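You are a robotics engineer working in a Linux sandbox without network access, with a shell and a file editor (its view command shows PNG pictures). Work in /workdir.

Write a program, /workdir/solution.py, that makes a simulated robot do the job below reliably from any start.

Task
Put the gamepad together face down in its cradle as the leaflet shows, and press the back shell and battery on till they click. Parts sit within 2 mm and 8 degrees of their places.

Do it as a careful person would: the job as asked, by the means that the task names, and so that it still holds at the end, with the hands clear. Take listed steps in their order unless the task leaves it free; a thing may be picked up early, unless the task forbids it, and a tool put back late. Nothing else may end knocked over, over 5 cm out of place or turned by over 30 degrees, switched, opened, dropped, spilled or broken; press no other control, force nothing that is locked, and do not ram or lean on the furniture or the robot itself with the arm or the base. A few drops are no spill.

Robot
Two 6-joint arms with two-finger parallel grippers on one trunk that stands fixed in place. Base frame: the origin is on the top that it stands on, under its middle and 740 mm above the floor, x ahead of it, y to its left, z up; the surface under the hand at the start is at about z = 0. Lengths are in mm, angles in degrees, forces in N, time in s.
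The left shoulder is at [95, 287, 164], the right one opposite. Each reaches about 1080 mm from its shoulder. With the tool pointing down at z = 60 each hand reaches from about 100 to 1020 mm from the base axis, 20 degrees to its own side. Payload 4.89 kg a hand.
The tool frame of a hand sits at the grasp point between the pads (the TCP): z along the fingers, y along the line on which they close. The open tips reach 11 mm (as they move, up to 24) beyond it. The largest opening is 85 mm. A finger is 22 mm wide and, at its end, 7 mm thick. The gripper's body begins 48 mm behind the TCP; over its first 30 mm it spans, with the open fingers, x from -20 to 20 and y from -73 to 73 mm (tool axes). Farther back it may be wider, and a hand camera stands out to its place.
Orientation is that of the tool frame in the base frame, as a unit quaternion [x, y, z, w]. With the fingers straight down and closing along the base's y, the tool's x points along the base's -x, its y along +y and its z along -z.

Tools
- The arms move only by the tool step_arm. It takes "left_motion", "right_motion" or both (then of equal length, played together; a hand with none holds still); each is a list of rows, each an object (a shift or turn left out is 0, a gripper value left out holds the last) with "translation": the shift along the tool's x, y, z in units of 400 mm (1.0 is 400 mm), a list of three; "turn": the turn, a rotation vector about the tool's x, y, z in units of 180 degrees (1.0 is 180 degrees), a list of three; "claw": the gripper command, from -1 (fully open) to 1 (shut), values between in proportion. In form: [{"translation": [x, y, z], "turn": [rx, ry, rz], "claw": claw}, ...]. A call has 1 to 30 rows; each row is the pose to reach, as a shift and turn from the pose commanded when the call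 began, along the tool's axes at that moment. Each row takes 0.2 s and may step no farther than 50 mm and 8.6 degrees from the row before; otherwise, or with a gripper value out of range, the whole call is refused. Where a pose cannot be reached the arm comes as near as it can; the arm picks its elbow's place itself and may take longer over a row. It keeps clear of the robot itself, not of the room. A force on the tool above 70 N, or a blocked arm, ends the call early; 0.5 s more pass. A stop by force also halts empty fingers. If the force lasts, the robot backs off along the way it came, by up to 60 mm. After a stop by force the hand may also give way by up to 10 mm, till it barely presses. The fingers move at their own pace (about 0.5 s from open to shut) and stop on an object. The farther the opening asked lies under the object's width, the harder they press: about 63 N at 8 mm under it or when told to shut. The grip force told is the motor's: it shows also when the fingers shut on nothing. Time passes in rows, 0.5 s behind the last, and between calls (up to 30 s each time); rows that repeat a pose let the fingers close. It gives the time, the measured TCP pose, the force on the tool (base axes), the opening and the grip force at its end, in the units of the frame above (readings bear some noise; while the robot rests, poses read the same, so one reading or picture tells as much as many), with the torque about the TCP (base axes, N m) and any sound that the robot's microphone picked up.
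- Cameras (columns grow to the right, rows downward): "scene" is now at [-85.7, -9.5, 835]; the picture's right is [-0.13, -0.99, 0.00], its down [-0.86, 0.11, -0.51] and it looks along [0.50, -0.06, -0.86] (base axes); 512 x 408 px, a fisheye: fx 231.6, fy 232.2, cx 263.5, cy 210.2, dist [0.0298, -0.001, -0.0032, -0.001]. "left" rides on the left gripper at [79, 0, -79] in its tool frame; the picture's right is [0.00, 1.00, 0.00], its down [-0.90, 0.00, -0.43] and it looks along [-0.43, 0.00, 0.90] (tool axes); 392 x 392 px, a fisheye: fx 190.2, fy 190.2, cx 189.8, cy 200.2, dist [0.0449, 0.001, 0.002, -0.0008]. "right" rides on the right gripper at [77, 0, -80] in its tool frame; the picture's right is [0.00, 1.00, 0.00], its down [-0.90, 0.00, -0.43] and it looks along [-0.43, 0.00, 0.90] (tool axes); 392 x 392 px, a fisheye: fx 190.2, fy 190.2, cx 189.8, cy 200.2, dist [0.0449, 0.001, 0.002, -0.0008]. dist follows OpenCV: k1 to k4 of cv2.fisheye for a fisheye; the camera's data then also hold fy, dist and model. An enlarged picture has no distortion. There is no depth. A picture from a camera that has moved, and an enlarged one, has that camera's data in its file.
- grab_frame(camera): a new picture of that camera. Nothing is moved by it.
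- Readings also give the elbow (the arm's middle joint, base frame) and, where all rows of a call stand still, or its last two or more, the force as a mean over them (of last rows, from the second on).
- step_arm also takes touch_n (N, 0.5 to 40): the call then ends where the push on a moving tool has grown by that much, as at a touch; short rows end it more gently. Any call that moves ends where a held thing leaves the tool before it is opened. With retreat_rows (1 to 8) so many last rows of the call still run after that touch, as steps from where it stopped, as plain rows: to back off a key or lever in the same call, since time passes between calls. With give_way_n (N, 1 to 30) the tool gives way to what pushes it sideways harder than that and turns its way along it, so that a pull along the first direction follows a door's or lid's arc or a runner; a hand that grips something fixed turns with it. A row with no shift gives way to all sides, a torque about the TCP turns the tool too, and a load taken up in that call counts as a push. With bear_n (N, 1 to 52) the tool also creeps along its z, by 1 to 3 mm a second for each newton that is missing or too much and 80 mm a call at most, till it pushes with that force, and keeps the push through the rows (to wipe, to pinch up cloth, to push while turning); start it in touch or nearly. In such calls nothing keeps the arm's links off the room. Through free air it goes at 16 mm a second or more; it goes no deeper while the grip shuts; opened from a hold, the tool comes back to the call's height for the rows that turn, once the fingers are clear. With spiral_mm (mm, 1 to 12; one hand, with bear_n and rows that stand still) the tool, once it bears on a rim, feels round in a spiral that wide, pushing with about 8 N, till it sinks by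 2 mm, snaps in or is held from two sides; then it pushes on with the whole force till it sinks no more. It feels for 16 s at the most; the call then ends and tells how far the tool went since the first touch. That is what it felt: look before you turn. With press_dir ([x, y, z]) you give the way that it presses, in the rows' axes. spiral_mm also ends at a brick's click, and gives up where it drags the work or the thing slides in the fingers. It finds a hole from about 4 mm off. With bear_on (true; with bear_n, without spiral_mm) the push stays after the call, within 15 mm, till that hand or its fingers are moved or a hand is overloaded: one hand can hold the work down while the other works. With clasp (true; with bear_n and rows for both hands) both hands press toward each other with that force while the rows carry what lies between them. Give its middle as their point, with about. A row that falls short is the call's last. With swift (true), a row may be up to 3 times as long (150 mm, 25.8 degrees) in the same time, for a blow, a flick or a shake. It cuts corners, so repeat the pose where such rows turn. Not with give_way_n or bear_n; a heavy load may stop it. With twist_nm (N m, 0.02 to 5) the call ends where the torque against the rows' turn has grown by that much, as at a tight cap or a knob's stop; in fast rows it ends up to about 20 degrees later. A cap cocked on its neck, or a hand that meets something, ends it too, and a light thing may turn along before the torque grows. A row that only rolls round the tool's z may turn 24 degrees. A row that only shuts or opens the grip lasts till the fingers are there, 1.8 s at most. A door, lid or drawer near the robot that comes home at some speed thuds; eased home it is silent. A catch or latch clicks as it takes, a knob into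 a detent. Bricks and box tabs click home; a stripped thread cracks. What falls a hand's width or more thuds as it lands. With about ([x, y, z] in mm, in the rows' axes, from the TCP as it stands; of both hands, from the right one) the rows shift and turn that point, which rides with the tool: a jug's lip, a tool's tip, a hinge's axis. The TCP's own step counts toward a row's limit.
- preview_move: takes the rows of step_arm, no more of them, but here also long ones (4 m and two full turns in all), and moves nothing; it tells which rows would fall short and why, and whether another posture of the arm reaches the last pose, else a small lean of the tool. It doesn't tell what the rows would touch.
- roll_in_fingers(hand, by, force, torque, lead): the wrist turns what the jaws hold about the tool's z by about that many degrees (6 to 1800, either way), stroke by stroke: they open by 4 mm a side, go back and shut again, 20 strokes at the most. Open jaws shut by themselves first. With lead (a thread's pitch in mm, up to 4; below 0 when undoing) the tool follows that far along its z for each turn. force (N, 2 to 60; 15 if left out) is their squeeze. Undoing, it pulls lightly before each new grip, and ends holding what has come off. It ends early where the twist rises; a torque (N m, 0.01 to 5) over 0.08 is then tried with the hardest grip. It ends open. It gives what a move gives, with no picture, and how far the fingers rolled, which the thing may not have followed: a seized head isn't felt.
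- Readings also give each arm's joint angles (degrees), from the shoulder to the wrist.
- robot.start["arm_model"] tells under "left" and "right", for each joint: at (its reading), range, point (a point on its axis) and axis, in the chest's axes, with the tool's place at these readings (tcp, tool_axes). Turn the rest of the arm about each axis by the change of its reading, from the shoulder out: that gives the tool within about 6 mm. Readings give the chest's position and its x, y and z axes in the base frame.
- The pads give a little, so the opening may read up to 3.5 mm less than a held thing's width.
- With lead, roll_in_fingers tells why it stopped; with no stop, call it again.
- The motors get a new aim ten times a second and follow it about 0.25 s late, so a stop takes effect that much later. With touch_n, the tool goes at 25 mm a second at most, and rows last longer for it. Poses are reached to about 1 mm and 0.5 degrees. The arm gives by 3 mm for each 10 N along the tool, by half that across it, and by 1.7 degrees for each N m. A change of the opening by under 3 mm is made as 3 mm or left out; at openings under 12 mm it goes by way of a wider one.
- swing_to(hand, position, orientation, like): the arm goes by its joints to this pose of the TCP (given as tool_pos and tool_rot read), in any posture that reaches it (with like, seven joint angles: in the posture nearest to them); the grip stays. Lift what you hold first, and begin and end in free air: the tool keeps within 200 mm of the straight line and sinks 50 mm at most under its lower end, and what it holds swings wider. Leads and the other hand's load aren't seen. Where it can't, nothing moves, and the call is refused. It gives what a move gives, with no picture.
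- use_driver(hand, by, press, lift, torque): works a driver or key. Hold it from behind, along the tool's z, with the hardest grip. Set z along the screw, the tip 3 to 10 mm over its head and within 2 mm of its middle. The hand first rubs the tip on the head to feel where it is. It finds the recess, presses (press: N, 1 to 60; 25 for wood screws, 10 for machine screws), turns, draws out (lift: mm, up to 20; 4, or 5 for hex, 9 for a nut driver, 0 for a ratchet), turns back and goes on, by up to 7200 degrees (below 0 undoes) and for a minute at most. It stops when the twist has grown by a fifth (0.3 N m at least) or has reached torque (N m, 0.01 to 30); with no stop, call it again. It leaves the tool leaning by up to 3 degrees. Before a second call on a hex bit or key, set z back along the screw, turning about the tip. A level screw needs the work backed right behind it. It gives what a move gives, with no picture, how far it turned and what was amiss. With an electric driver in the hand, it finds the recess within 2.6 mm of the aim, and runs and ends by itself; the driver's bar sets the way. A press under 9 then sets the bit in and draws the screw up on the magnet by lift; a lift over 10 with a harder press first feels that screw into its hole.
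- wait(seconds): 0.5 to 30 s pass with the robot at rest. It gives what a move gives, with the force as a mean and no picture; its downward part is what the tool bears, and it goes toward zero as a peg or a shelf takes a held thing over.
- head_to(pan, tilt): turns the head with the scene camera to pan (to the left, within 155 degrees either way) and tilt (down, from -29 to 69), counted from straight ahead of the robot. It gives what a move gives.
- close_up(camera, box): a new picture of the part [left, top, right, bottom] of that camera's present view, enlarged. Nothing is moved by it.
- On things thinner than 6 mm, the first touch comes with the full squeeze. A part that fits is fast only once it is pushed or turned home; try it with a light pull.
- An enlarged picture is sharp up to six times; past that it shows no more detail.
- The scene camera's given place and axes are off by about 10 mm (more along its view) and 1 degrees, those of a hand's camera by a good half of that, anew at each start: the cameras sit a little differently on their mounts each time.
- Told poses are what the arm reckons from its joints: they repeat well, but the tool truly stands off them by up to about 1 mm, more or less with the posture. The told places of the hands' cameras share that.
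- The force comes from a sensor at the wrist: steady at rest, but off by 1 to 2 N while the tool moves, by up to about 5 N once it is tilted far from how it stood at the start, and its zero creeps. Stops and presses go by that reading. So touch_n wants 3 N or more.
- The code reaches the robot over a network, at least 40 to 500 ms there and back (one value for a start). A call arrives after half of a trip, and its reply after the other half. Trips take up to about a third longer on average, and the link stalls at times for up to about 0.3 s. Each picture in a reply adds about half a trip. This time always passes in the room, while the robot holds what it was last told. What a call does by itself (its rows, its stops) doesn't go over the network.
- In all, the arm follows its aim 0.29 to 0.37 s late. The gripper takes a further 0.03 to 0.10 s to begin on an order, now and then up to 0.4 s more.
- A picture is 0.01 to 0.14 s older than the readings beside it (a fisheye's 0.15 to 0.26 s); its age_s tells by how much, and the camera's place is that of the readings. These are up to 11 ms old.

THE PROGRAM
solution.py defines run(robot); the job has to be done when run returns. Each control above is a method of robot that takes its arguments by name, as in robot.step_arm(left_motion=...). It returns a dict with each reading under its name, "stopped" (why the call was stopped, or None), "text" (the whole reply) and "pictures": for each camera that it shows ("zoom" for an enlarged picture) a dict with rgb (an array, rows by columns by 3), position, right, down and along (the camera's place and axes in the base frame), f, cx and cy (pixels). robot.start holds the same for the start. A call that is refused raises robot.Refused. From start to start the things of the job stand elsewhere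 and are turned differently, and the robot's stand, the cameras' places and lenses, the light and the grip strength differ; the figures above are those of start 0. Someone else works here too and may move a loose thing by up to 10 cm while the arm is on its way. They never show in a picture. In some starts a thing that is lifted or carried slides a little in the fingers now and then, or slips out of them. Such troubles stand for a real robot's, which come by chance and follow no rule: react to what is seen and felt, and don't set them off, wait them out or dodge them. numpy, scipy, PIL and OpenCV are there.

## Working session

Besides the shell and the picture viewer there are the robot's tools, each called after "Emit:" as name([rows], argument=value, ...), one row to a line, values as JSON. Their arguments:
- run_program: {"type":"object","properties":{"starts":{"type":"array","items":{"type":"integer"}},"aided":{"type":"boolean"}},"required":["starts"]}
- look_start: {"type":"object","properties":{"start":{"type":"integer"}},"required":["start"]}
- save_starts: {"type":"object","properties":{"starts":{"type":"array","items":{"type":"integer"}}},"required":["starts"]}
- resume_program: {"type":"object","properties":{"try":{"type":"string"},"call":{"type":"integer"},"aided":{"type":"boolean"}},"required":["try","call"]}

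Start 0 reads:
t: 0.0
left_tool_pos: [525.2, 404.0, 255.6]
left_tool_rot: [0.0, 1.0, 0.0, 0.0]
left_force: [0.0, 0.0, 0.0]
left_ft_torque: [0.0, 0.0, 0.0]
left_grip_width: 85.1
left_grip_force: 0.0
left_joint angles: [-14.8, -4.8, 0.0, 108.1, 103.2, 90.0, -14.7]
left_elbow: [27.1, 404.1, 588.1]
right_tool_pos: [553.3, -90.6, 346.2]
right_tool_rot: [-0.001, 1.0, 0.0, 0.0]
right_force: [0.0, 0.0, 0.0]
right_ft_torque: [0.0, 0.0, 0.0]
right_grip_width: 85.1
right_grip_force: 0.0
right_joint angles: [20.7, 11.6, 0.0, 77.2, 88.9, 90.0, 20.6]
right_elbow: [138.2, -382.9, 580.0]
chest position: [0.0, -0.1, 164.0]
chest axes: [[1.0, 0.0, 0.0], [0.0, 1.0, 0.0], [0.0, 0.0, 1.0]]
head pan, tilt: [-7.3, 59.5]
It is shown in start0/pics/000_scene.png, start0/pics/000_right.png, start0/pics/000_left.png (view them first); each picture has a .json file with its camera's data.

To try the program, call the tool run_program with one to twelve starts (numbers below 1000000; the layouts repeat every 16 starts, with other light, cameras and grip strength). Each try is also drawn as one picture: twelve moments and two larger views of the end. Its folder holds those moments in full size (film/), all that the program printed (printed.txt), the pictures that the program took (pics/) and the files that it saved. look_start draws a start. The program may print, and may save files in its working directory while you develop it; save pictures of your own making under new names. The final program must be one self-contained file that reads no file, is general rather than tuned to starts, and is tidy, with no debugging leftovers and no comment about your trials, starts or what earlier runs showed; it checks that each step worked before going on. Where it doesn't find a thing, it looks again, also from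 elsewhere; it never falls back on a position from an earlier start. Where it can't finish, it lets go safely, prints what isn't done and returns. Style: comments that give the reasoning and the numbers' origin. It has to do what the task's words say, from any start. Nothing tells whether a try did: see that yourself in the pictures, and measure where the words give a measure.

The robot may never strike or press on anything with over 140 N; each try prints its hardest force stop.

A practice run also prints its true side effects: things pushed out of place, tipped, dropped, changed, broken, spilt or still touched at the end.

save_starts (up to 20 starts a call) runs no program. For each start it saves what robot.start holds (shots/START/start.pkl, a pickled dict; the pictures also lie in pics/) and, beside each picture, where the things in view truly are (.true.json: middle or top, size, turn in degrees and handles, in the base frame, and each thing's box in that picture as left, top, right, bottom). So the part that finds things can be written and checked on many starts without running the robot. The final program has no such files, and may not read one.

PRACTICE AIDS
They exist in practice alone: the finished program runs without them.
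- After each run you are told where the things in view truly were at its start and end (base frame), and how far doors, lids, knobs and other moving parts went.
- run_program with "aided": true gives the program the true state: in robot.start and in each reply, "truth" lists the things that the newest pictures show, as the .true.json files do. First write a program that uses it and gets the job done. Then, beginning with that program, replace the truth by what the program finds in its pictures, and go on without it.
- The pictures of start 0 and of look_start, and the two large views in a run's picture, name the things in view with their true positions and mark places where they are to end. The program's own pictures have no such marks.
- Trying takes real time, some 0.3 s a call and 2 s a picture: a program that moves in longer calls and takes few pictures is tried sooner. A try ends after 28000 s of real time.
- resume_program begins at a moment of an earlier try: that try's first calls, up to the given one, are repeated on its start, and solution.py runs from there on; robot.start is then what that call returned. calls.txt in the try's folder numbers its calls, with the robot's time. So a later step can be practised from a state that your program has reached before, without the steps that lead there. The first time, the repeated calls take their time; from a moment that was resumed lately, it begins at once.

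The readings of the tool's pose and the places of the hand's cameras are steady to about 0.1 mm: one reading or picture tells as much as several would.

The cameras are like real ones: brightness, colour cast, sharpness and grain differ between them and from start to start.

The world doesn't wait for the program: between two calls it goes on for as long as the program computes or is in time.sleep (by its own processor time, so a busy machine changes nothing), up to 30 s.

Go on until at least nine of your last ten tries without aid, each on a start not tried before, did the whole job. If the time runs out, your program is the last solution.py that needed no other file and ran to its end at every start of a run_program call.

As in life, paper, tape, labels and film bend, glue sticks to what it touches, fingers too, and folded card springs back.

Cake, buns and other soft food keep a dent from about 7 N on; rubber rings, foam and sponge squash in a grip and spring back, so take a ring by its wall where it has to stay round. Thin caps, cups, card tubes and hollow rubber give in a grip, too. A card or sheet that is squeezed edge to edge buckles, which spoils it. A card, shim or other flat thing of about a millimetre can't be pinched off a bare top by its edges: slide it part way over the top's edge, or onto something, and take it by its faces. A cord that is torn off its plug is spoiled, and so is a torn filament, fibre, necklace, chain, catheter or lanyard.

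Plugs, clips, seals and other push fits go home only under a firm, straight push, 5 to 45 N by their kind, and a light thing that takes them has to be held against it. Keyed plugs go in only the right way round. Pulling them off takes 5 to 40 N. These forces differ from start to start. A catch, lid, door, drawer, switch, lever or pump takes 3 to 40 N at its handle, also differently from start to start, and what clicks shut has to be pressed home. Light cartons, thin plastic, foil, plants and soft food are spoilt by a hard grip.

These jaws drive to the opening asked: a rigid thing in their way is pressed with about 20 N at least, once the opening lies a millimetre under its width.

```bash
cd /workdir; ls -laR . | head -50; cat start0/pics/*.json; python3 -c "import cv2, scipy, numpy; print(cv2.__version__, scipy.__version__, numpy.__version__)"; nproc; free -g
```

```text
.:
total 16
drwxr-xr-x  4 agent agent 4096 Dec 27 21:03 .
drwxr-xr-x 22 root  root  4096 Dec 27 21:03 ..
drwxr-xr-x  2 agent agent 4096 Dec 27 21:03 pics
drwxr-xr-x  3 agent agent 4096 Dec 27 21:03 start0

./pics:
total 8
drwxr-xr-x 2 agent agent 4096 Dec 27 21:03 .
drwxr-xr-x 4 agent agent 4096 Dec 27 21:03 ..

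./start0:
total 12
drwxr-xr-x 3 agent agent 4096 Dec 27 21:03 .
drwxr-xr-x 4 agent agent 4096 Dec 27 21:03 ..
drwxr-xr-x 2 agent agent 4096 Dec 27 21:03 pics

./start0/pics:
total 760
drwxr-xr-x 2 agent agent   4096 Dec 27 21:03 .
drwxr-xr-x 3 agent agent   4096 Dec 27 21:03 ..
-rw-r--r-- 1 agent agent    267 Jan  1  1970 000_left.json
-rw-r--r-- 1 agent agent 233810 Jan  1  1970 000_left.png
-rw-r--r-- 1 agent agent    268 Jan  1  1970 000_right.json
-rw-r--r-- 1 agent agent 233398 Jan  1  1970 000_right.png
-rw-r--r-- 1 agent agent    269 Jan  1  1970 000_scene.json
-rw-r--r-- 1 agent agent 282683 Jan  1  1970 000_scene.png
{"position": [447.0, 404.1, 335.4], "right": [-0.0007, 1.0, -0.0015], "down": [0.9035, 0.0013, 0.4287], "along": [0.4287, -0.001, -0.9035], "f": 190.2, "cx": 189.8, "cy": 200.2, "fy": 190.2, "dist": [0.0449, 0.001, 0.002, -0.0008], "model": "fisheye", "age_s": 0.161}{"position": [478.1, -89.3, 425.2], "right": [-0.0013, 1.0, -0.0009], "down": [0.9031, 0.0016, 0.4294], "along": [0.4294, -0.0003, -0.9031], "f": 190.2, "cx": 189.8, "cy": 200.2, "fy": 190.2, "dist": [0.0449, 0.001, 0.002, -0.0008], "model": "fisheye", "age_s": 0.243}{"position": [-85.7, -9.5, 835.0], "right": [-0.1265, -0.992, 0.0], "down": [-0.8551, 0.1091, -0.5069], "along": [0.5029, -0.0641, -0.862], "f": 231.6, "cx": 263.5, "cy": 210.2, "fy": 232.2, "dist": [0.0298, -0.001, -0.0032, -0.001], "model": "fisheye", "age_s": 0.259}4.12.0 1.16.1 2.3.5
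2
               total        used        free      shared  buff/cache   available
Mem:               3           0           3           0           0           3
Swap:              0           0           0
```

View /workdir/start0/pics/000_scene.png

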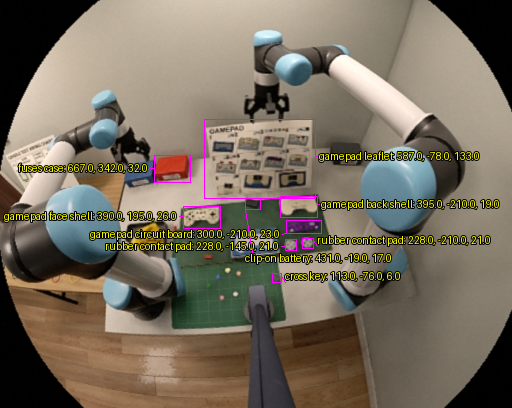

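View /workdir/start0/pics/000_right.png

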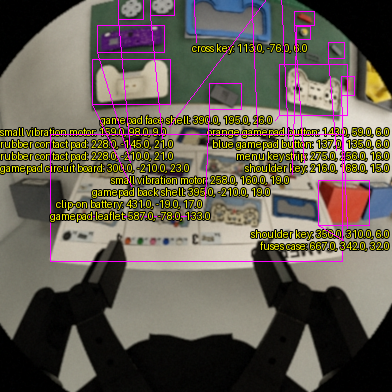

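View /workdir/start0/pics/000_left.png

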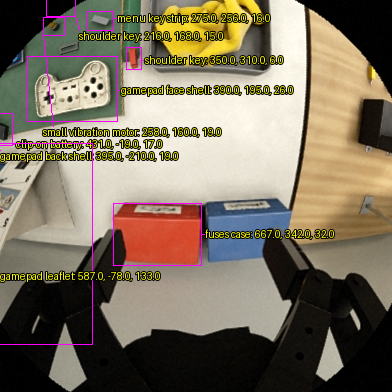

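Emit:
save_starts(starts=[0,1,2,3,4,5,6,7,8,9,10,11,12,13,14,15])

```text
shots/0: start.pkl, pics/000_scene.true.json, pics/000_right.true.json, pics/000_left.true.json
shots/1: start.pkl, pics/000_scene.true.json, pics/000_right.true.json, pics/000_left.true.json
shots/2: start.pkl, pics/000_scene.true.json, pics/000_right.true.json, pics/000_left.true.json
shots/3: start.pkl, pics/000_scene.true.json, pics/000_right.true.json, pics/000_left.true.json
shots/4: start.pkl, pics/000_scene.true.json, pics/000_right.true.json, pics/000_left.true.json
shots/5: start.pkl, pics/000_scene.true.json, pics/000_right.true.json, pics/000_left.true.json
shots/6: start.pkl, pics/000_scene.true.json, pics/000_right.true.json, pics/000_left.true.json
shots/7: start.pkl, pics/000_scene.true.json, pics/000_right.true.json, pics/000_left.true.json
shots/8: start.pkl, pics/000_scene.true.json, pics/000_right.true.json, pics/000_left.true.json
shots/9: start.pkl, pics/000_scene.true.json, pics/000_right.true.json, pics/000_left.true.json
shots/10: start.pkl, pics/000_scene.true.json, pics/000_right.true.json, pics/000_left.true.json
shots/11: start.pkl, pics/000_scene.true.json, pics/000_right.true.json, pics/000_left.true.json
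shots/12: start.pkl, pics/000_scene.true.json, pics/000_right.true.json, pics/000_left.true.json
shots/13: start.pkl, pics/000_scene.true.json, pics/000_right.true.json, pics/000_left.true.json
shots/14: start.pkl, pics/000_scene.true.json, pics/000_right.true.json, pics/000_left.true.json
shots/15: start.pkl, pics/000_scene.true.json, pics/000_right.true.json, pics/000_left.true.json
```

```bash
cd /workdir; ls -R shots/0; python3 - <<'E'
import pickle,json
s=pickle.load(open('shots/0/start.pkl','rb'))
for k,v in s.items():
    if k!='pictures': print(k,':',v)
for k,v in s['pictures'].items(): print(k,{a:(b if a!='rgb' else b.shape) for a,b in v.items()})
for c in ['scene','right','left']:
    print(c); t=json.load(open(f'shots/0/pics/000_{c}.true.json'))
    print(json.dumps(t)[:6000])
E
```

```text
shots/0:
pics
start.pkl

shots/0/pics:
000_left.json
000_left.png
000_left.true.json
000_right.json
000_right.png
000_right.true.json
000_scene.json
000_scene.png
000_scene.true.json
stopped : None
text : t: 0.0
left_tool_pos: [525.2, 404.0, 255.6]
left_tool_rot: [0.0, 1.0, 0.0, 0.0]
left_force: [0.0, 0.0, 0.0]
left_ft_torque: [0.0, 0.0, 0.0]
left_grip_width: 85.1
left_grip_force: 0.0
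left_joint angles: [-14.8, -4.8, 0.0, 108.1, 103.2, 90.0, -14.7]
left_elbow: [27.1, 404.1, 588.1]
right_tool_pos: [553.3, -90.6, 346.2]
right_tool_rot: [-0.001, 1.0, 0.0, 0.0]
right_force: [0.0, 0.0, 0.0]
right_ft_torque: [0.0, 0.0, 0.0]
right_grip_width: 85.1
right_grip_force: 0.0
right_joint angles: [20.7, 11.6, 0.0, 77.2, 88.9, 90.0, 20.6]
right_elbow: [138.2, -382.9, 580.0]
chest position: [0.0, -0.1, 164.0]
chest axes: [[1.0, 0.0, 0.0], [0.0, 1.0, 0.0], [0.0, 0.0, 1.0]]
head pan, tilt: [-7.3, 59.5]
t : 0.0
left_tool_pos : [525.2, 404.0, 255.6]
left_tool_rot : [0.0, 1.0, 0.0, 0.0]
left_force : [0.0, 0.0, 0.0]
left_ft_torque : [0.0, 0.0, 0.0]
left_grip_width : 85.1
left_grip_force : 0.0
left_joint angles : [-14.8, -4.8, 0.0, 108.1, 103.2, 90.0, -14.7]
left_elbow : [27.1, 404.1, 588.1]
right_tool_pos : [553.3, -90.6, 346.2]
right_tool_rot : [-0.001, 1.0, 0.0, 0.0]
right_force : [0.0, 0.0, 0.0]
right_ft_torque : [0.0, 0.0, 0.0]
right_grip_width : 85.1
right_grip_force : 0.0
right_joint angles : [20.7, 11.6, 0.0, 77.2, 88.9, 90.0, 20.6]
right_elbow : [138.2, -382.9, 580.0]
chest position : [0.0, -0.1, 164.0]
chest axes : [[1.0, 0.0, 0.0], [0.0, 1.0, 0.0], [0.0, 0.0, 1.0]]
head pan, tilt : [-7.3, 59.5]
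arm_model : {'left': {'at': [-14.76, -4.83, 0.0, 108.07, 103.22, 90.0, -14.75], 'range': [[-170.0, 170.0], [-95.0, 112.0], [0.0, 0.0], [2.0, 164.0], [-66.0, 273.0], [-170.0, 170.0], [-175.0, 175.0]], 'point': [[60.0, 420.0, 0.0], [95.2, 286.6, 0.0], [95.2, 286.6, 0.0], [27.2, 404.1, 423.5], [396.2, 501.3, 333.7], [428.5, 378.5, 333.7], [525.2, 404.0, 233.7]], 'axis': [[0.0, 0.0, -1.0], [-0.2547, 0.967, 0.0], [0.0, 0.0, 0.0], [-0.2547, 0.967, 0.0], [0.2547, -0.967, 0.0], [0.967, 0.2547, -0.0004], [0.0004, 0.0001, 1.0]], 'slides': [False, False, False, False, False, False, False], 'tcp': [525.1, 404.0, 91.6], 'tool_axes': [[-1.0, -0.0002, 0.0004], [-0.0002, 1.0, -0.0001], [-0.0004, -0.0001, -1.0]]}, 'right': {'at': [20.67, 11.62, 0.0, 77.23, 88.89, 90.0, 20.61], 'range': [[-170.0, 170.0], [-95.0, 112.0], [0.0, 0.0], [2.0, 164.0], [-66.0, 273.0], [-170.0, 170.0], [-175.0, 175.0]], 'point': [[60.0, -420.0, 0.0], [11.3, -290.9, 0.0], [11.3, -290.9, 0.0], [137.7, -383.2, 416.3], [504.4, -244.9, 424.2], [459.5, -126.1, 424.2], [553.2, -90.7, 324.2]], 'axis': [[0.0, 0.0, 1.0], [-0.3529, 0.9356, 0.0], [0.0, 0.0, 0.0], [-0.3529, 0.9356, 0.0], [0.3529, -0.9356, 0.0], [-0.9356, -0.3529, -0.0007], [0.0007, 0.0003, -1.0]], 'slides': [False, False, False, False, False, False, False], 'tcp': [553.3, -90.7, 182.2], 'tool_axes': [[-1.0, -0.0009, -0.0007], [-0.0009, 1.0, 0.0003], [0.0007, 0.0003, -1.0]]}}
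scene {'position': array([-85.7,  -9.5, 835. ]), 'right': array([-0.1265, -0.992 ,  0.    ]), 'down': array([-0.8551,  0.1091, -0.5069]), 'along': array([ 0.5029, -0.0641, -0.862 ]), 'f': 231.6, 'cx': 263.5, 'cy': 210.2, 'fy': 232.2, 'dist': array([ 0.0298, -0.001 , -0.0032, -0.001 ]), 'model': 'fisheye', 'age_s': 0.259, 'rgb': (408, 512, 3)}
right {'position': array([478.1, -89.3, 425.2]), 'right': array([-1.3e-03,  1.0e+00, -9.0e-04]), 'down': array([0.9031, 0.0016, 0.4294]), 'along': array([ 4.294e-01, -3.000e-04, -9.031e-01]), 'f': 190.2, 'cx': 189.8, 'cy': 200.2, 'fy': 190.2, 'dist': array([ 0.0449,  0.001 ,  0.002 , -0.0008]), 'model': 'fisheye', 'age_s': 0.243, 'rgb': (392, 392, 3)}
left {'position': array([447. , 404.1, 335.4]), 'right': array([-7.0e-04,  1.0e+00, -1.5e-03]), 'down': array([0.9035, 0.0013, 0.4287]), 'along': array([ 0.4287, -0.001 , -0.9035]), 'f': 190.2, 'cx': 189.8, 'cy': 200.2, 'fy': 190.2, 'dist': array([ 0.0449,  0.001 ,  0.002 , -0.0008]), 'model': 'fisheye', 'age_s': 0.161, 'rgb': (392, 392, 3)}
scene
{"time_s": 0.0, "things": [{"name": "gamepad face shell", "centre": [390.0, 195.0, 26.0], "size": [152.0, 78.0, 20.0], "yaw": -90.0, "tilt": 0, "foot_top_z": [16.0, 36.0], "box": [183, 206, 220, 228]}, {"name": "cross key", "centre": [113.0, -76.0, 6.0], "size": [29.0, 29.0, 13.0], "yaw": -121.0, "tilt": 0, "foot_top_z": [0.0, 13.0], "box": [272, 273, 281, 282]}, {"name": "orange gamepad button", "centre": [143.0, 59.0, 6.0], "size": [14.0, 14.0, 13.0], "yaw": -53.0, "tilt": 0, "foot_top_z": [0.0, 13.0]}, {"name": "blue gamepad button", "centre": [137.0, 135.0, 6.0], "size": [14.0, 14.0, 13.0], "yaw": 45.0, "tilt": 0, "foot_top_z": [0.0, 13.0]}, {"name": "menu key strip", "centre": [275.0, 256.0, 16.0], "size": [32.0, 12.0, 12.0], "yaw": 61.0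, "tilt": 0, "foot_top_z": [10.0, 22.0]}, {"name": "shoulder key", "centre": [216.0, 168.0, 15.0], "size": [36.0, 12.0, 10.0], "yaw": 82.0, "tilt": 0, "foot_top_z": [10.0, 20.0]}, {"name": "shoulder key", "centre": [350.0, 310.0, 6.0], "size": [36.0, 12.0, 10.0], "yaw": -176.0, "tilt": 90, "foot_top_z": [0.0, 12.0]}, {"name": "small vibration motor", "centre": [258.0, 160.0, 19.0], "size": [15.0, 15.0, 18.0], "yaw": 19.0, "tilt": 0, "foot_top_z": [10.0, 28.0]}, {"name": "small vibration motor", "centre": [159.0, 98.0, 9.0], "size": [15.0, 15.0, 18.0], "yaw": -62.0, "tilt": 0, "foot_top_z": [0.0, 18.0]}, {"name": "rubber contact pad", "centre": [228.0, -145.0, 21.0], "size": [41.0, 41.0, 5.0], "yaw": -90.0, "tilt": 0, "foot_top_z": [19.0, 24.0], "box": [285, 239, 296, 250]}, {"name": "rubber contact pad", "centre": [228.0, -210.0, 21.0], "size": [41.0, 41.0, 5.0], "yaw": -90.0, "tilt": 0, "foot_top_z": [19.0, 24.0], "box": [302, 238, 313, 248]}, {"name": "gamepad circuit board", "centre": [300.0, -210.0, 23.0], "size": [132.0, 40.0, 5.0], "yaw": -90.0, "tilt": 0, "foot_top_z": [20.0, 25.0], "box": [286, 220, 321, 233]}, {"name": "gamepad back shell", "centre": [395.0, -210.0, 19.0], "size": [152.0, 78.0, 18.0], "yaw": -90.0, "tilt": 0, "foot_top_z": [10.0, 28.0], "box": [280, 196, 317, 217]}, {"name": "clip-on battery", "centre": [431.0, -19.0, 17.0], "size": [56.0, 32.0, 14.0], "yaw": -115.0, "tilt": 0, "foot_top_z": [10.0, 24.0], "box": [245, 198, 260, 209]}, {"name": "gamepad leaflet", "centre": [587.0, -78.0, 133.0], "size": [420.0, 193.0, 265.0], "yaw": -89.0, "tilt": 0, "foot_top_z": [0.0, 265.0], "box": [204, 119, 315, 198]}, {"name": "fuses case", "centre": [667.0, 342.0, 32.0], "size": [154.0, 104.0, 64.0], "yaw": -92.0, "tilt": 0, "foot_top_z": [0.0, 64.0], "box":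 [154, 155, 190, 182]}]}
right
{"time_s": 0.0, "things": [{"name": "gamepad face shell", "centre": [390.0, 195.0, 26.0], "size": [152.0, 78.0, 20.0], "yaw": -90.0, "tilt": 0, "foot_top_z": [16.0, 36.0], "box": [279, 64, 347, 115]}, {"name": "cross key", "centre": [113.0, -76.0, 6.0], "size": [29.0, 29.0, 13.0], "yaw": -121.0, "tilt": 0, "foot_top_z": [0.0, 13.0], "box": [192, -29, 200, -27]}, {"name": "orange gamepad button", "centre": [143.0, 59.0, 6.0], "size": [14.0, 14.0, 13.0], "yaw": -53.0, "tilt": 0, "foot_top_z": [0.0, 13.0], "box": [251, -22, 263, -12]}, {"name": "blue gamepad button", "centre": [137.0, 135.0, 6.0], "size": [14.0, 14.0, 13.0], "yaw": 45.0, "tilt": 0, "foot_top_z": [0.0, 13.0], "box": [281, -17, 295, -6]}, {"name": "menu key strip", "centre": [275.0, 256.0, 16.0], "size": [32.0, 12.0, 12.0], "yaw": 61.0, "tilt": 0, "foot_top_z": [10.0, 22.0], "box": [328, 42, 344, 58]}, {"name": "shoulder key", "centre": [216.0, 168.0, 15.0], "size": [36.0, 12.0, 10.0], "yaw": 82.0, "tilt": 0, "foot_top_z": [10.0, 20.0], "box": [294, 11, 314, 25]}, {"name": "shoulder key", "centre": [350.0, 310.0, 6.0], "size": [36.0, 12.0, 10.0], "yaw": -176.0, "tilt": 90, "foot_top_z": [0.0, 12.0], "box": [341, 76, 354, 95]}, {"name": "small vibration motor", "centre": [258.0, 160.0, 19.0], "size": [15.0, 15.0, 18.0], "yaw": 19.0, "tilt": 0, "foot_top_z": [10.0, 28.0], "box": [296, 26, 310, 39]}, {"name": "small vibration motor", "centre": [159.0, 98.0, 9.0], "size": [15.0, 15.0, 18.0], "yaw": -62.0, "tilt": 0, "foot_top_z": [0.0, 18.0], "box": [267, -14, 282, -2]}, {"name": "rubber contact pad", "centre": [228.0, -145.0, 21.0], "size": [41.0, 41.0, 5.0], "yaw": -90.0, "tilt": 0, "foot_top_z": [19.0, 24.0], "box": [150, -4, 174, 15]}, {"name": "rubber contact pad", "centre": [228.0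, -210.0, 21.0], "size": [41.0, 41.0, 5.0], "yaw": -90.0, "tilt": 0, "foot_top_z": [19.0, 24.0], "box": [118, -2, 143, 19]}, {"name": "gamepad circuit board", "centre": [300.0, -210.0, 23.0], "size": [132.0, 40.0, 5.0], "yaw": -90.0, "tilt": 0, "foot_top_z": [20.0, 25.0], "box": [97, 25, 164, 52]}, {"name": "gamepad back shell", "centre": [395.0, -210.0, 19.0], "size": [152.0, 78.0, 18.0], "yaw": -90.0, "tilt": 0, "foot_top_z": [10.0, 28.0], "box": [92, 59, 170, 104]}, {"name": "clip-on battery", "centre": [431.0, -19.0, 17.0], "size": [56.0, 32.0, 14.0], "yaw": -115.0, "tilt": 0, "foot_top_z": [10.0, 24.0], "box": [209, 83, 241, 109]}, {"name": "gamepad leaflet", "centre": [587.0, -78.0, 133.0], "size": [420.0, 193.0, 265.0], "yaw": -89.0, "tilt": 0, "foot_top_z": [0.0, 265.0], "box": [50, 134, 342, 261]}, {"name": "fuses case", "centre": [667.0, 342.0, 32.0], "size": [154.0, 104.0, 64.0], "yaw": -92.0, "tilt": 0, "foot_top_z": [0.0, 64.0], "box": [318, 180, 369, 225]}]}
left
{"time_s": 0.0, "things": [{"name": "gamepad face shell", "centre": [390.0, 195.0, 26.0], "size": [152.0, 78.0, 20.0], "yaw": -90.0, "tilt": 0, "foot_top_z": [16.0, 36.0], "box": [27, 56, 117, 121]}, {"name": "cross key", "centre": [113.0, -76.0, 6.0], "size": [29.0, 29.0, 13.0], "yaw": -121.0, "tilt": 0, "foot_top_z": [0.0, 13.0]}, {"name": "orange gamepad button", "centre": [143.0, 59.0, 6.0], "size": [14.0, 14.0, 13.0], "yaw": -53.0, "tilt": 0, "foot_top_z": [0.0, 13.0]}, {"name": "blue gamepad button", "centre": [137.0, 135.0, 6.0], "size": [14.0, 14.0, 13.0], "yaw": 45.0, "tilt": 0, "foot_top_z": [0.0, 13.0]}, {"name": "menu key strip", "centre": [275.0, 256.0, 16.0], "size": [32.0, 12.0, 12.0], "yaw": 61.0, "tilt": 0, "foot_top_z": [10.0, 22.0], "box": [87, 11, 113, 30]}, {"name": "shoulder key",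 "centre": [216.0, 168.0, 15.0], "size": [36.0, 12.0, 10.0], "yaw": 82.0, "tilt": 0, "foot_top_z": [10.0, 20.0], "box": [46, -4, 75, 16]}, {"name": "shoulder key", "centre": [350.0, 310.0, 6.0], "size": [36.0, 12.0, 10.0], "yaw": -176.0, "tilt": 90, "foot_top_z": [0.0, 12.0], "box": [126, 47, 141, 69]}, {"name": "small vibration motor", "centre": [258.0, 160.0, 19.0], "size": [15.0, 15.0, 18.0], "yaw": 19.0, "tilt": 0, "foot_top_z": [10.0, 28.0], "box": [43, 17, 64, 35]}, {"name": "small vibration motor", "centre": [159.0, 98.0, 9.0], "size": [15.0, 15.0, 18.0], "yaw": -62.0, "tilt": 0, "foot_top_z": [0.0, 18.0]}, {"name": "rubber contact pad", "centre": [228.0, -145.0, 21.0], "size": [41.0, 41.0, 5.0], "yaw": -90.0, "tilt": 0, "foot_top_z": [19.0, 24.0]}, {"name": "rubber contact pad", "centre": [228.0, -210.0, 21.0], "size": [41.0, 41.0, 5.0], "yaw": -90.0, "tilt": 0, "foot_top_z": [19.0, 24.0]}, {"name": "gamepad circuit board", "centre": [300.0, -210.0, 23.0], "size": [132.0, 40.0, 5.0], "yaw": -90.0, "tilt": 0, "foot_top_z": [20.0, 25.0]}, {"name": "gamepad back shell", "centre": [395.0, -210.0, 19.0], "size": [152.0, 78.0, 18.0], "yaw": -90.0, "tilt": 0, "foot_top_z": [10.0, 28.0], "box": [-35, 108, -18, 143]}, {"name": "clip-on battery", "centre": [431.0, -19.0, 17.0], "size": [56.0, 32.0, 14.0], "yaw": -115.0, "tilt": 0, "foot_top_z": [10.0, 24.0], "box": [-14, 113, 12, 145]}, {"name": "gamepad leaflet", "centre": [587.0, -78.0, 133.0], "size": [420.0, 193.0, 265.0], "yaw": -89.0, "tilt": 0, "foot_top_z": [0.0, 265.0], "box": [-37, 143, 92, 344]}, {"name": "fuses case", "centre": [667.0, 342.0, 32.0], "size": [154.0, 104.0, 64.0], "yaw": -92.0, "tilt": 0, "foot_top_z": [0.0, 64.0], "box": [113, 203, 201, 265]}]}
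```

```bash
cd /workdir; mkdir -p v; python3 - <<'E'
import pickle,json,cv2,numpy as np
ims=[]
for i in range(16):
    s=pickle.load(open(f'shots/{i}/start.pkl','rb'))
    im=s['pictures']['scene']['rgb'][90:350,110:410]
    ims.append(cv2.resize(im,None,fx=1.6,fy=1.6,interpolation=cv2.INTER_CUBIC))
    print(i,s['left_tool_pos'],s['right_tool_pos'],s['head pan, tilt'],s['pictures']['scene']['position'],s['chest position'])
g=np.vstack([np.hstack(ims[r*4:r*4+4]) for r in range(4)])
cv2.imwrite('v/all.png',g[...,::-1])
E
```

```text
0 [525.2, 404.0, 255.6] [553.3, -90.6, 346.2] [-7.3, 59.5] [-85.7  -9.5 835. ] [0.0, -0.1, 164.0]
1 [554.4, 84.0, 256.8] [554.7, -334.8, 293.8] [10.6, 68.8] [-99.7  11.3 824.1] [-0.0, 0.1, 163.9]
2 [499.4, 375.2, 305.5] [548.7, -116.3, 294.6] [3.6, 52.1] [-75.8   5.3 845.5] [0.1, 0.0, 164.2]
3 [451.6, 485.0, 284.7] [383.3, 64.2, 312.6] [-15.2, 62.0] [-91.  -18.7 831.9] [0.0, 0.2, 164.0]
4 [434.5, 489.6, 272.3] [561.2, 4.3, 301.0] [6.1, 68.8] [-98.9   6.5 824.1] [-0.1, -0.1, 164.0]
5 [521.2, 290.2, 255.9] [549.0, -115.9, 294.6] [-0.4, 52.0] [-7.550e+01 -7.000e-01  8.456e+02] [-0.1, 0.1, 164.0]
6 [547.2, 234.2, 256.6] [551.5, -288.8, 339.8] [12.8, 57.1] [-83.9  17.3 838.3] [-0.1, -0.1, 164.0]
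7 [602.7, 537.0, 332.1] [557.3, -72.2, 267.8] [32.1, 64.6] [-102.6   36.   828.8] [0.1, 0.1, 164.0]
8 [571.2, 477.3, 328.5] [558.1, -56.8, 348.3] [11.3, 68.8] [-99.8  12.  824.1] [-0.0, 0.1, 163.9]
9 [637.9, 305.7, 263.5] [535.4, -167.4, 348.9] [37.3, 65.9] [-107.7   39.8  827.2] [0.1, 0.0, 164.1]
10 [636.4, 367.5, 282.2] [541.0, -148.4, 251.5] [-9.8, 59.2] [-85.8 -12.9 835.4] [0.2, -0.0, 164.0]
11 [494.7, 265.0, 353.8] [584.0, -288.6, 308.4] [6.4, 68.8] [-99.    6.8 824.1] [-0.1, 0.1, 163.9]
12 [587.2, 468.3, 322.3] [556.7, -70.5, 281.6] [-8.9, 67.5] [-97.4  -9.9 825.5] [-0.1, 0.0, 164.0]
13 [654.5, 330.7, 302.0] [547.4, -123.7, 346.7] [16.6, 63.5] [-93.7  19.8 830. ] [-0.1, 0.2, 164.0]
14 [522.7, 203.5, 345.7] [501.3, -252.1, 321.0] [-20.3, 61.2] [-92.  -25.1 832.9] [-0.1, 0.0, 163.9]
15 [661.2, 313.1, 293.0] [512.8, -228.0, 281.9] [23.7, 59.2] [-91.1  30.3 835.5] [0.1, -0.0, 163.9]
```

View /workdir/v/all.png

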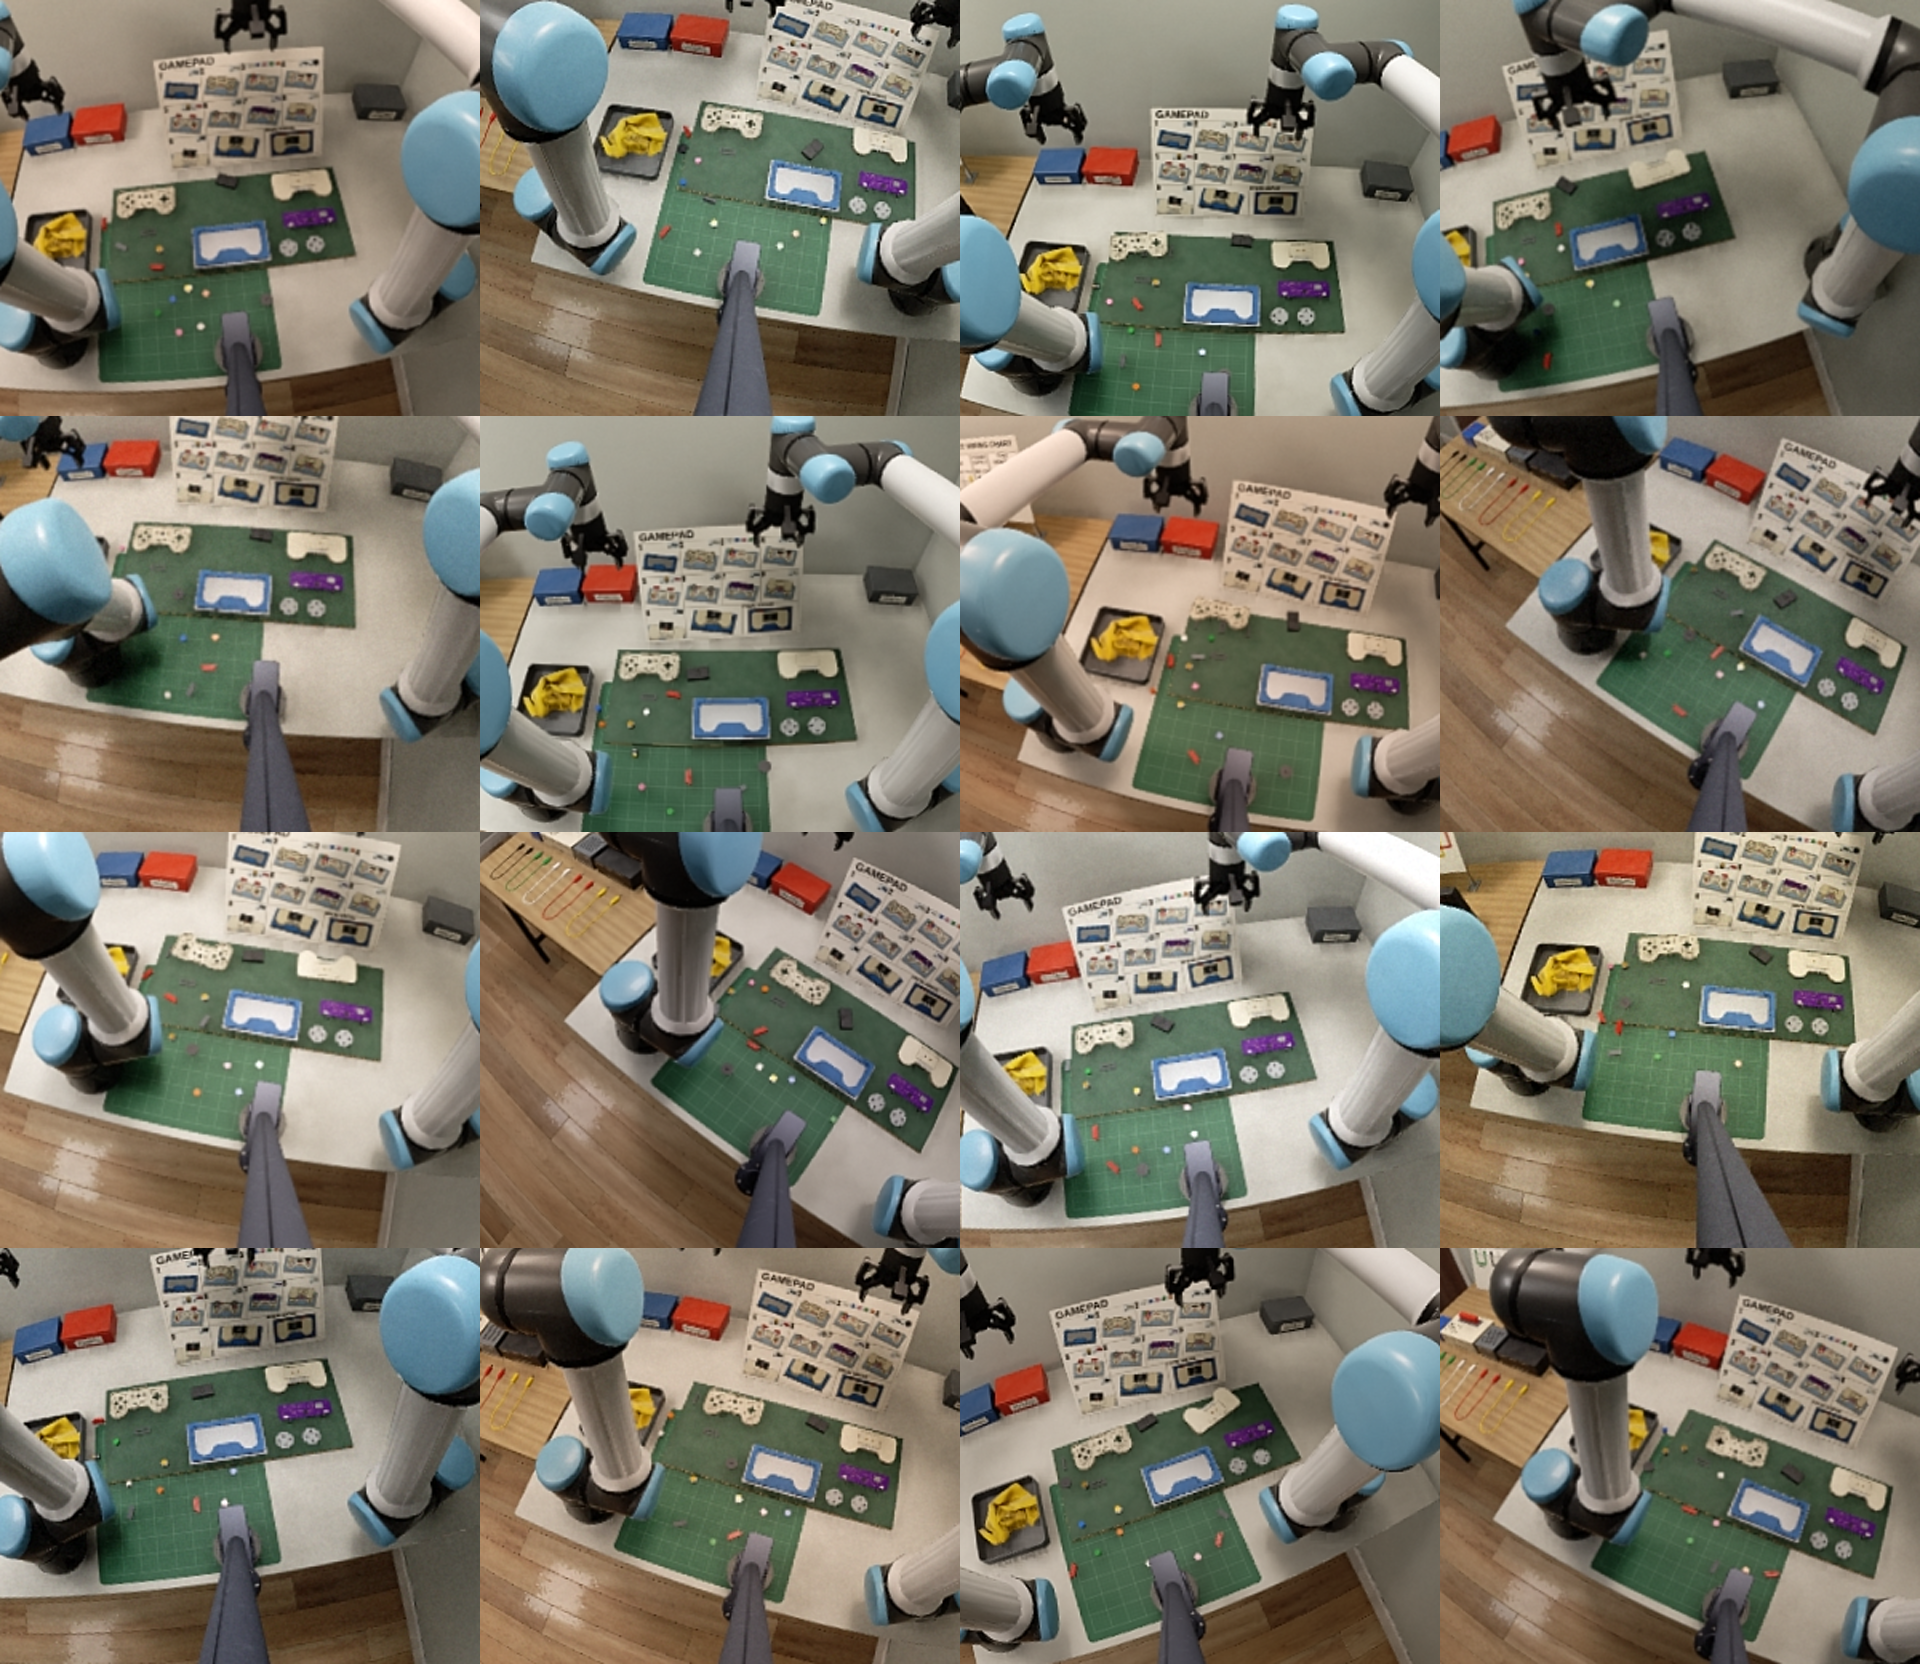

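```bash
cd /workdir; python3 - <<'E'
import json,glob
for i in range(16):
    seen={}
    for c in ['scene','right','left']:
        for t in json.load(open(f'shots/{i}/pics/000_{c}.true.json'))['things']:
            seen[(t['name'],tuple(t['centre']))]=t
    print('---',i)
    for k,t in sorted(seen.items()):
        print('  %-26s'%t['name'],t['centre'],t['size'],t['yaw'],t['tilt'],t['foot_top_z'],{a:b for a,b in t.items() if a not in('name','centre','size','yaw','tilt','foot_top_z','box')} or '')
E
cat > solution.py <<'E'
import numpy as np, cv2
def run(robot):
    r=robot.head_to(pan=-5,tilt=45)
    print(r['text'])
    print(r.keys(), r['pictures'].keys())
    r=robot.grab_frame(camera='scene')
    print(r['text'])
    r=robot.close_up(camera='scene',box=[190,150,330,270])
    print(r['text'])
    print({k:(v if k!='rgb' else v.shape) for k,v in r['pictures']['zoom'].items()})
    print(r.get('truth'))
E
```

```text
--- 0
  blue gamepad button        [137.0, 135.0, 6.0] [14.0, 14.0, 13.0] 45.0 0 [0.0, 13.0] 
  clip-on battery            [431.0, -19.0, 17.0] [56.0, 32.0, 14.0] -115.0 0 [10.0, 24.0] 
  cross key                  [113.0, -76.0, 6.0] [29.0, 29.0, 13.0] -121.0 0 [0.0, 13.0] 
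  fuses case                 [667.0, 342.0, 32.0] [154.0, 104.0, 64.0] -92.0 0 [0.0, 64.0] 
  gamepad back shell         [395.0, -210.0, 19.0] [152.0, 78.0, 18.0] -90.0 0 [10.0, 28.0] 
  gamepad circuit board      [300.0, -210.0, 23.0] [132.0, 40.0, 5.0] -90.0 0 [20.0, 25.0] 
  gamepad face shell         [390.0, 195.0, 26.0] [152.0, 78.0, 20.0] -90.0 0 [16.0, 36.0] 
  gamepad leaflet            [587.0, -78.0, 133.0] [420.0, 193.0, 265.0] -89.0 0 [0.0, 265.0] 
  menu key strip             [275.0, 256.0, 16.0] [32.0, 12.0, 12.0] 61.0 0 [10.0, 22.0] 
  orange gamepad button      [143.0, 59.0, 6.0] [14.0, 14.0, 13.0] -53.0 0 [0.0, 13.0] 
  rubber contact pad         [228.0, -210.0, 21.0] [41.0, 41.0, 5.0] -90.0 0 [19.0, 24.0] 
  rubber contact pad         [228.0, -145.0, 21.0] [41.0, 41.0, 5.0] -90.0 0 [19.0, 24.0] 
  shoulder key               [216.0, 168.0, 15.0] [36.0, 12.0, 10.0] 82.0 0 [10.0, 20.0] 
  shoulder key               [350.0, 310.0, 6.0] [36.0, 12.0, 10.0] -176.0 90 [0.0, 12.0] 
  small vibration motor      [159.0, 98.0, 9.0] [15.0, 15.0, 18.0] -62.0 0 [0.0, 18.0] 
  small vibration motor      [258.0, 160.0, 19.0] [15.0, 15.0, 18.0] 19.0 0 [10.0, 28.0] 
--- 1
  clip-on battery            [356.0, -120.0, 17.0] [56.0, 32.0, 14.0] -34.0 0 [10.0, 24.0] 
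  cross key                  [297.0, 201.0, 11.0] [29.0, 29.0, 13.0] -65.0 26 [-3.0, 26.0] 
  fuses case                 [667.0, 242.0, 32.0] [154.0, 104.0, 64.0] -92.0 0 [0.0, 64.0] 
  gamepad back shell         [407.0, -300.0, 19.0] [152.0, 78.0, 18.0] -91.0 0 [10.0, 28.0] 
  gamepad circuit board      [300.0, -310.0, 23.0] [132.0, 40.0, 5.0] -90.0 0 [20.0, 25.0] 
  gamepad face shell         [390.0, 95.0, 26.0] [152.0, 78.0, 20.0] -90.0 0 [16.0, 36.0] 
  gamepad kit board          [320.0, -110.0, 10.0] [600.0, 260.0, 20.0] -90.0 0 [0.0, 20.0] 
  gamepad leaflet            [575.0, -163.0, 133.0] [420.0, 193.0, 265.0] -92.0 0 [0.0, 265.0] 
  hinges case                [657.0, -615.0, 32.0] [154.0, 104.0, 64.0] -95.0 0 [0.0, 64.0] 
  menu key strip             [180.0, 106.0, 5.0] [32.0, 12.0, 12.0] -100.0 62 [-3.0, 13.0] 
  pink gamepad button        [268.0, 155.0, 16.0] [14.0, 14.0, 13.0] -30.0 0 [10.0, 23.0] 
  rubber contact pad         [228.0, -310.0, 21.0] [41.0, 41.0, 5.0] -90.0 0 [19.0, 24.0] 
  rubber contact pad         [228.0, -245.0, 21.0] [41.0, 41.0, 5.0] -90.0 0 [19.0, 24.0] 
  shoulder key               [350.0, 203.0, 5.0] [36.0, 12.0, 10.0] -147.0 0 [0.0, 10.0] 
  small vibration motor      [177.0, -166.0, 9.0] [15.0, 15.0, 18.0] 79.0 0 [0.0, 18.0] 
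  springs case               [660.0, 410.0, 32.0] [154.0, 104.0, 64.0] -87.0 0 [0.0, 64.0] 
--- 2
  blue gamepad button        [138.0, 31.0, 6.0] [14.0, 14.0, 13.0] -74.0 0 [0.0, 13.0] 
  clip-on battery            [436.0, -56.0, 17.0] [56.0, 32.0, 14.0] 85.0 0 [10.0, 24.0] 
  gamepad back shell         [395.0, -210.0, 19.0] [152.0, 78.0, 18.0] -90.0 0 [10.0, 28.0] 
  gamepad circuit board      [300.0, -210.0, 23.0] [132.0, 40.0, 5.0] -90.0 0 [20.0, 25.0] 
  gamepad face shell         [401.0, 214.0, 26.0] [152.0, 78.0, 20.0] -80.0 0 [16.0, 36.0] 
  gamepad leaflet            [613.0, -20.0, 133.0] [420.0, 193.0, 265.0] -88.0 0 [0.0, 265.0] 
  green gamepad button       [177.0, 200.0, 6.0] [14.0, 14.0, 13.0] 86.0 0 [0.0, 13.0] 
  menu key strip             [101.0, 209.0, 6.0] [32.0, 12.0, 12.0] 1.0 0 [0.0, 12.0] 
  pink gamepad button        [240.0, 262.0, 16.0] [14.0, 14.0, 13.0] -132.0 0 [10.0, 23.0] 
  rubber contact pad         [228.0, -210.0, 21.0] [41.0, 41.0, 5.0] -90.0 0 [19.0, 24.0] 
  rubber contact pad         [228.0, -145.0, 21.0] [41.0, 41.0, 5.0] -90.0 0 [19.0, 24.0] 
  shoulder key               [161.0, 134.0, 5.0] [36.0, 12.0, 10.0] -176.0 0 [0.0, 10.0] 
  shoulder key               [242.0, 193.0, 15.0] [36.0, 12.0, 10.0] 42.0 0 [10.0, 20.0] 
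  small vibration motor      [283.0, 307.0, 8.0] [15.0, 15.0, 18.0] 4.0 90 [-3.0, 18.0] 
  small vibration motor      [300.0, 154.0, 19.0] [15.0, 15.0, 18.0] -108.0 0 [10.0, 28.0] 
  white gamepad button       [122.0, 306.0, 7.0] [14.0, 14.0, 13.0] 137.0 80 [-4.0, 17.0] 
--- 3
  blue gamepad button        [81.0, 296.0, 6.0] [14.0, 14.0, 13.0] -139.0 0 [0.0, 13.0] 
  cross key                  [128.0, 259.0, 6.0] [29.0, 29.0, 13.0] 19.0 0 [0.0, 13.0] 
  gamepad back shell         [421.0, -74.0, 19.0] [152.0, 78.0, 18.0] 96.0 0 [10.0, 28.0] 
  gamepad circuit board      [300.0, -110.0, 23.0] [132.0, 40.0, 5.0] -90.0 0 [20.0, 25.0] 
  gamepad face shell         [390.0, 295.0, 26.0] [152.0, 78.0, 20.0] -90.0 0 [16.0, 36.0] 
  green gamepad button       [106.0, 98.0, 6.0] [14.0, 14.0, 13.0] -147.0 0 [0.0, 13.0] 
  menu key strip             [228.0, 406.0, 5.0] [32.0, 12.0, 12.0] 117.0 62 [-3.0, 13.0] 
  orange gamepad button      [225.0, 357.0, 16.0] [14.0, 14.0, 13.0] 26.0 0 [10.0, 23.0] 
  pink gamepad button        [254.0, 311.0, 16.0] [14.0, 14.0, 13.0] -140.0 0 [10.0, 23.0] 
  rubber contact pad         [228.0, -110.0, 21.0] [41.0, 41.0, 5.0] -90.0 0 [19.0, 24.0] 
  rubber contact pad         [228.0, -45.0, 21.0] [41.0, 41.0, 5.0] -90.0 0 [19.0, 24.0] 
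  shoulder key               [12.0, 283.0, 5.0] [36.0, 12.0, 10.0] -20.0 0 [0.0, 10.0] 
  shoulder key               [318.0, 206.0, 15.0] [36.0, 12.0, 10.0] 177.0 0 [10.0, 20.0] 
  small vibration motor      [166.0, 150.0, 9.0] [15.0, 15.0, 18.0] -78.0 0 [0.0, 18.0] 
  small vibration motor      [215.0, 301.0, 19.0] [15.0, 15.0, 18.0] 50.0 0 [10.0, 28.0] 
  white gamepad button       [265.0, 204.0, 16.0] [14.0, 14.0, 13.0] -40.0 0 [10.0, 23.0] 
--- 4
  blue gamepad button        [132.0, 197.0, 6.0] [14.0, 14.0, 13.0] -100.0 0 [0.0, 13.0] 
  clip-on battery            [422.0, 35.0, 17.0] [56.0, 32.0, 14.0] 82.0 0 [10.0, 24.0] 
  cross key                  [237.0, 223.0, 16.0] [29.0, 29.0, 13.0] -122.0 0 [10.0, 23.0] Traceback (most recent call last):
  File "<stdin>", line 9, in <module>
KeyError: 'size'
```

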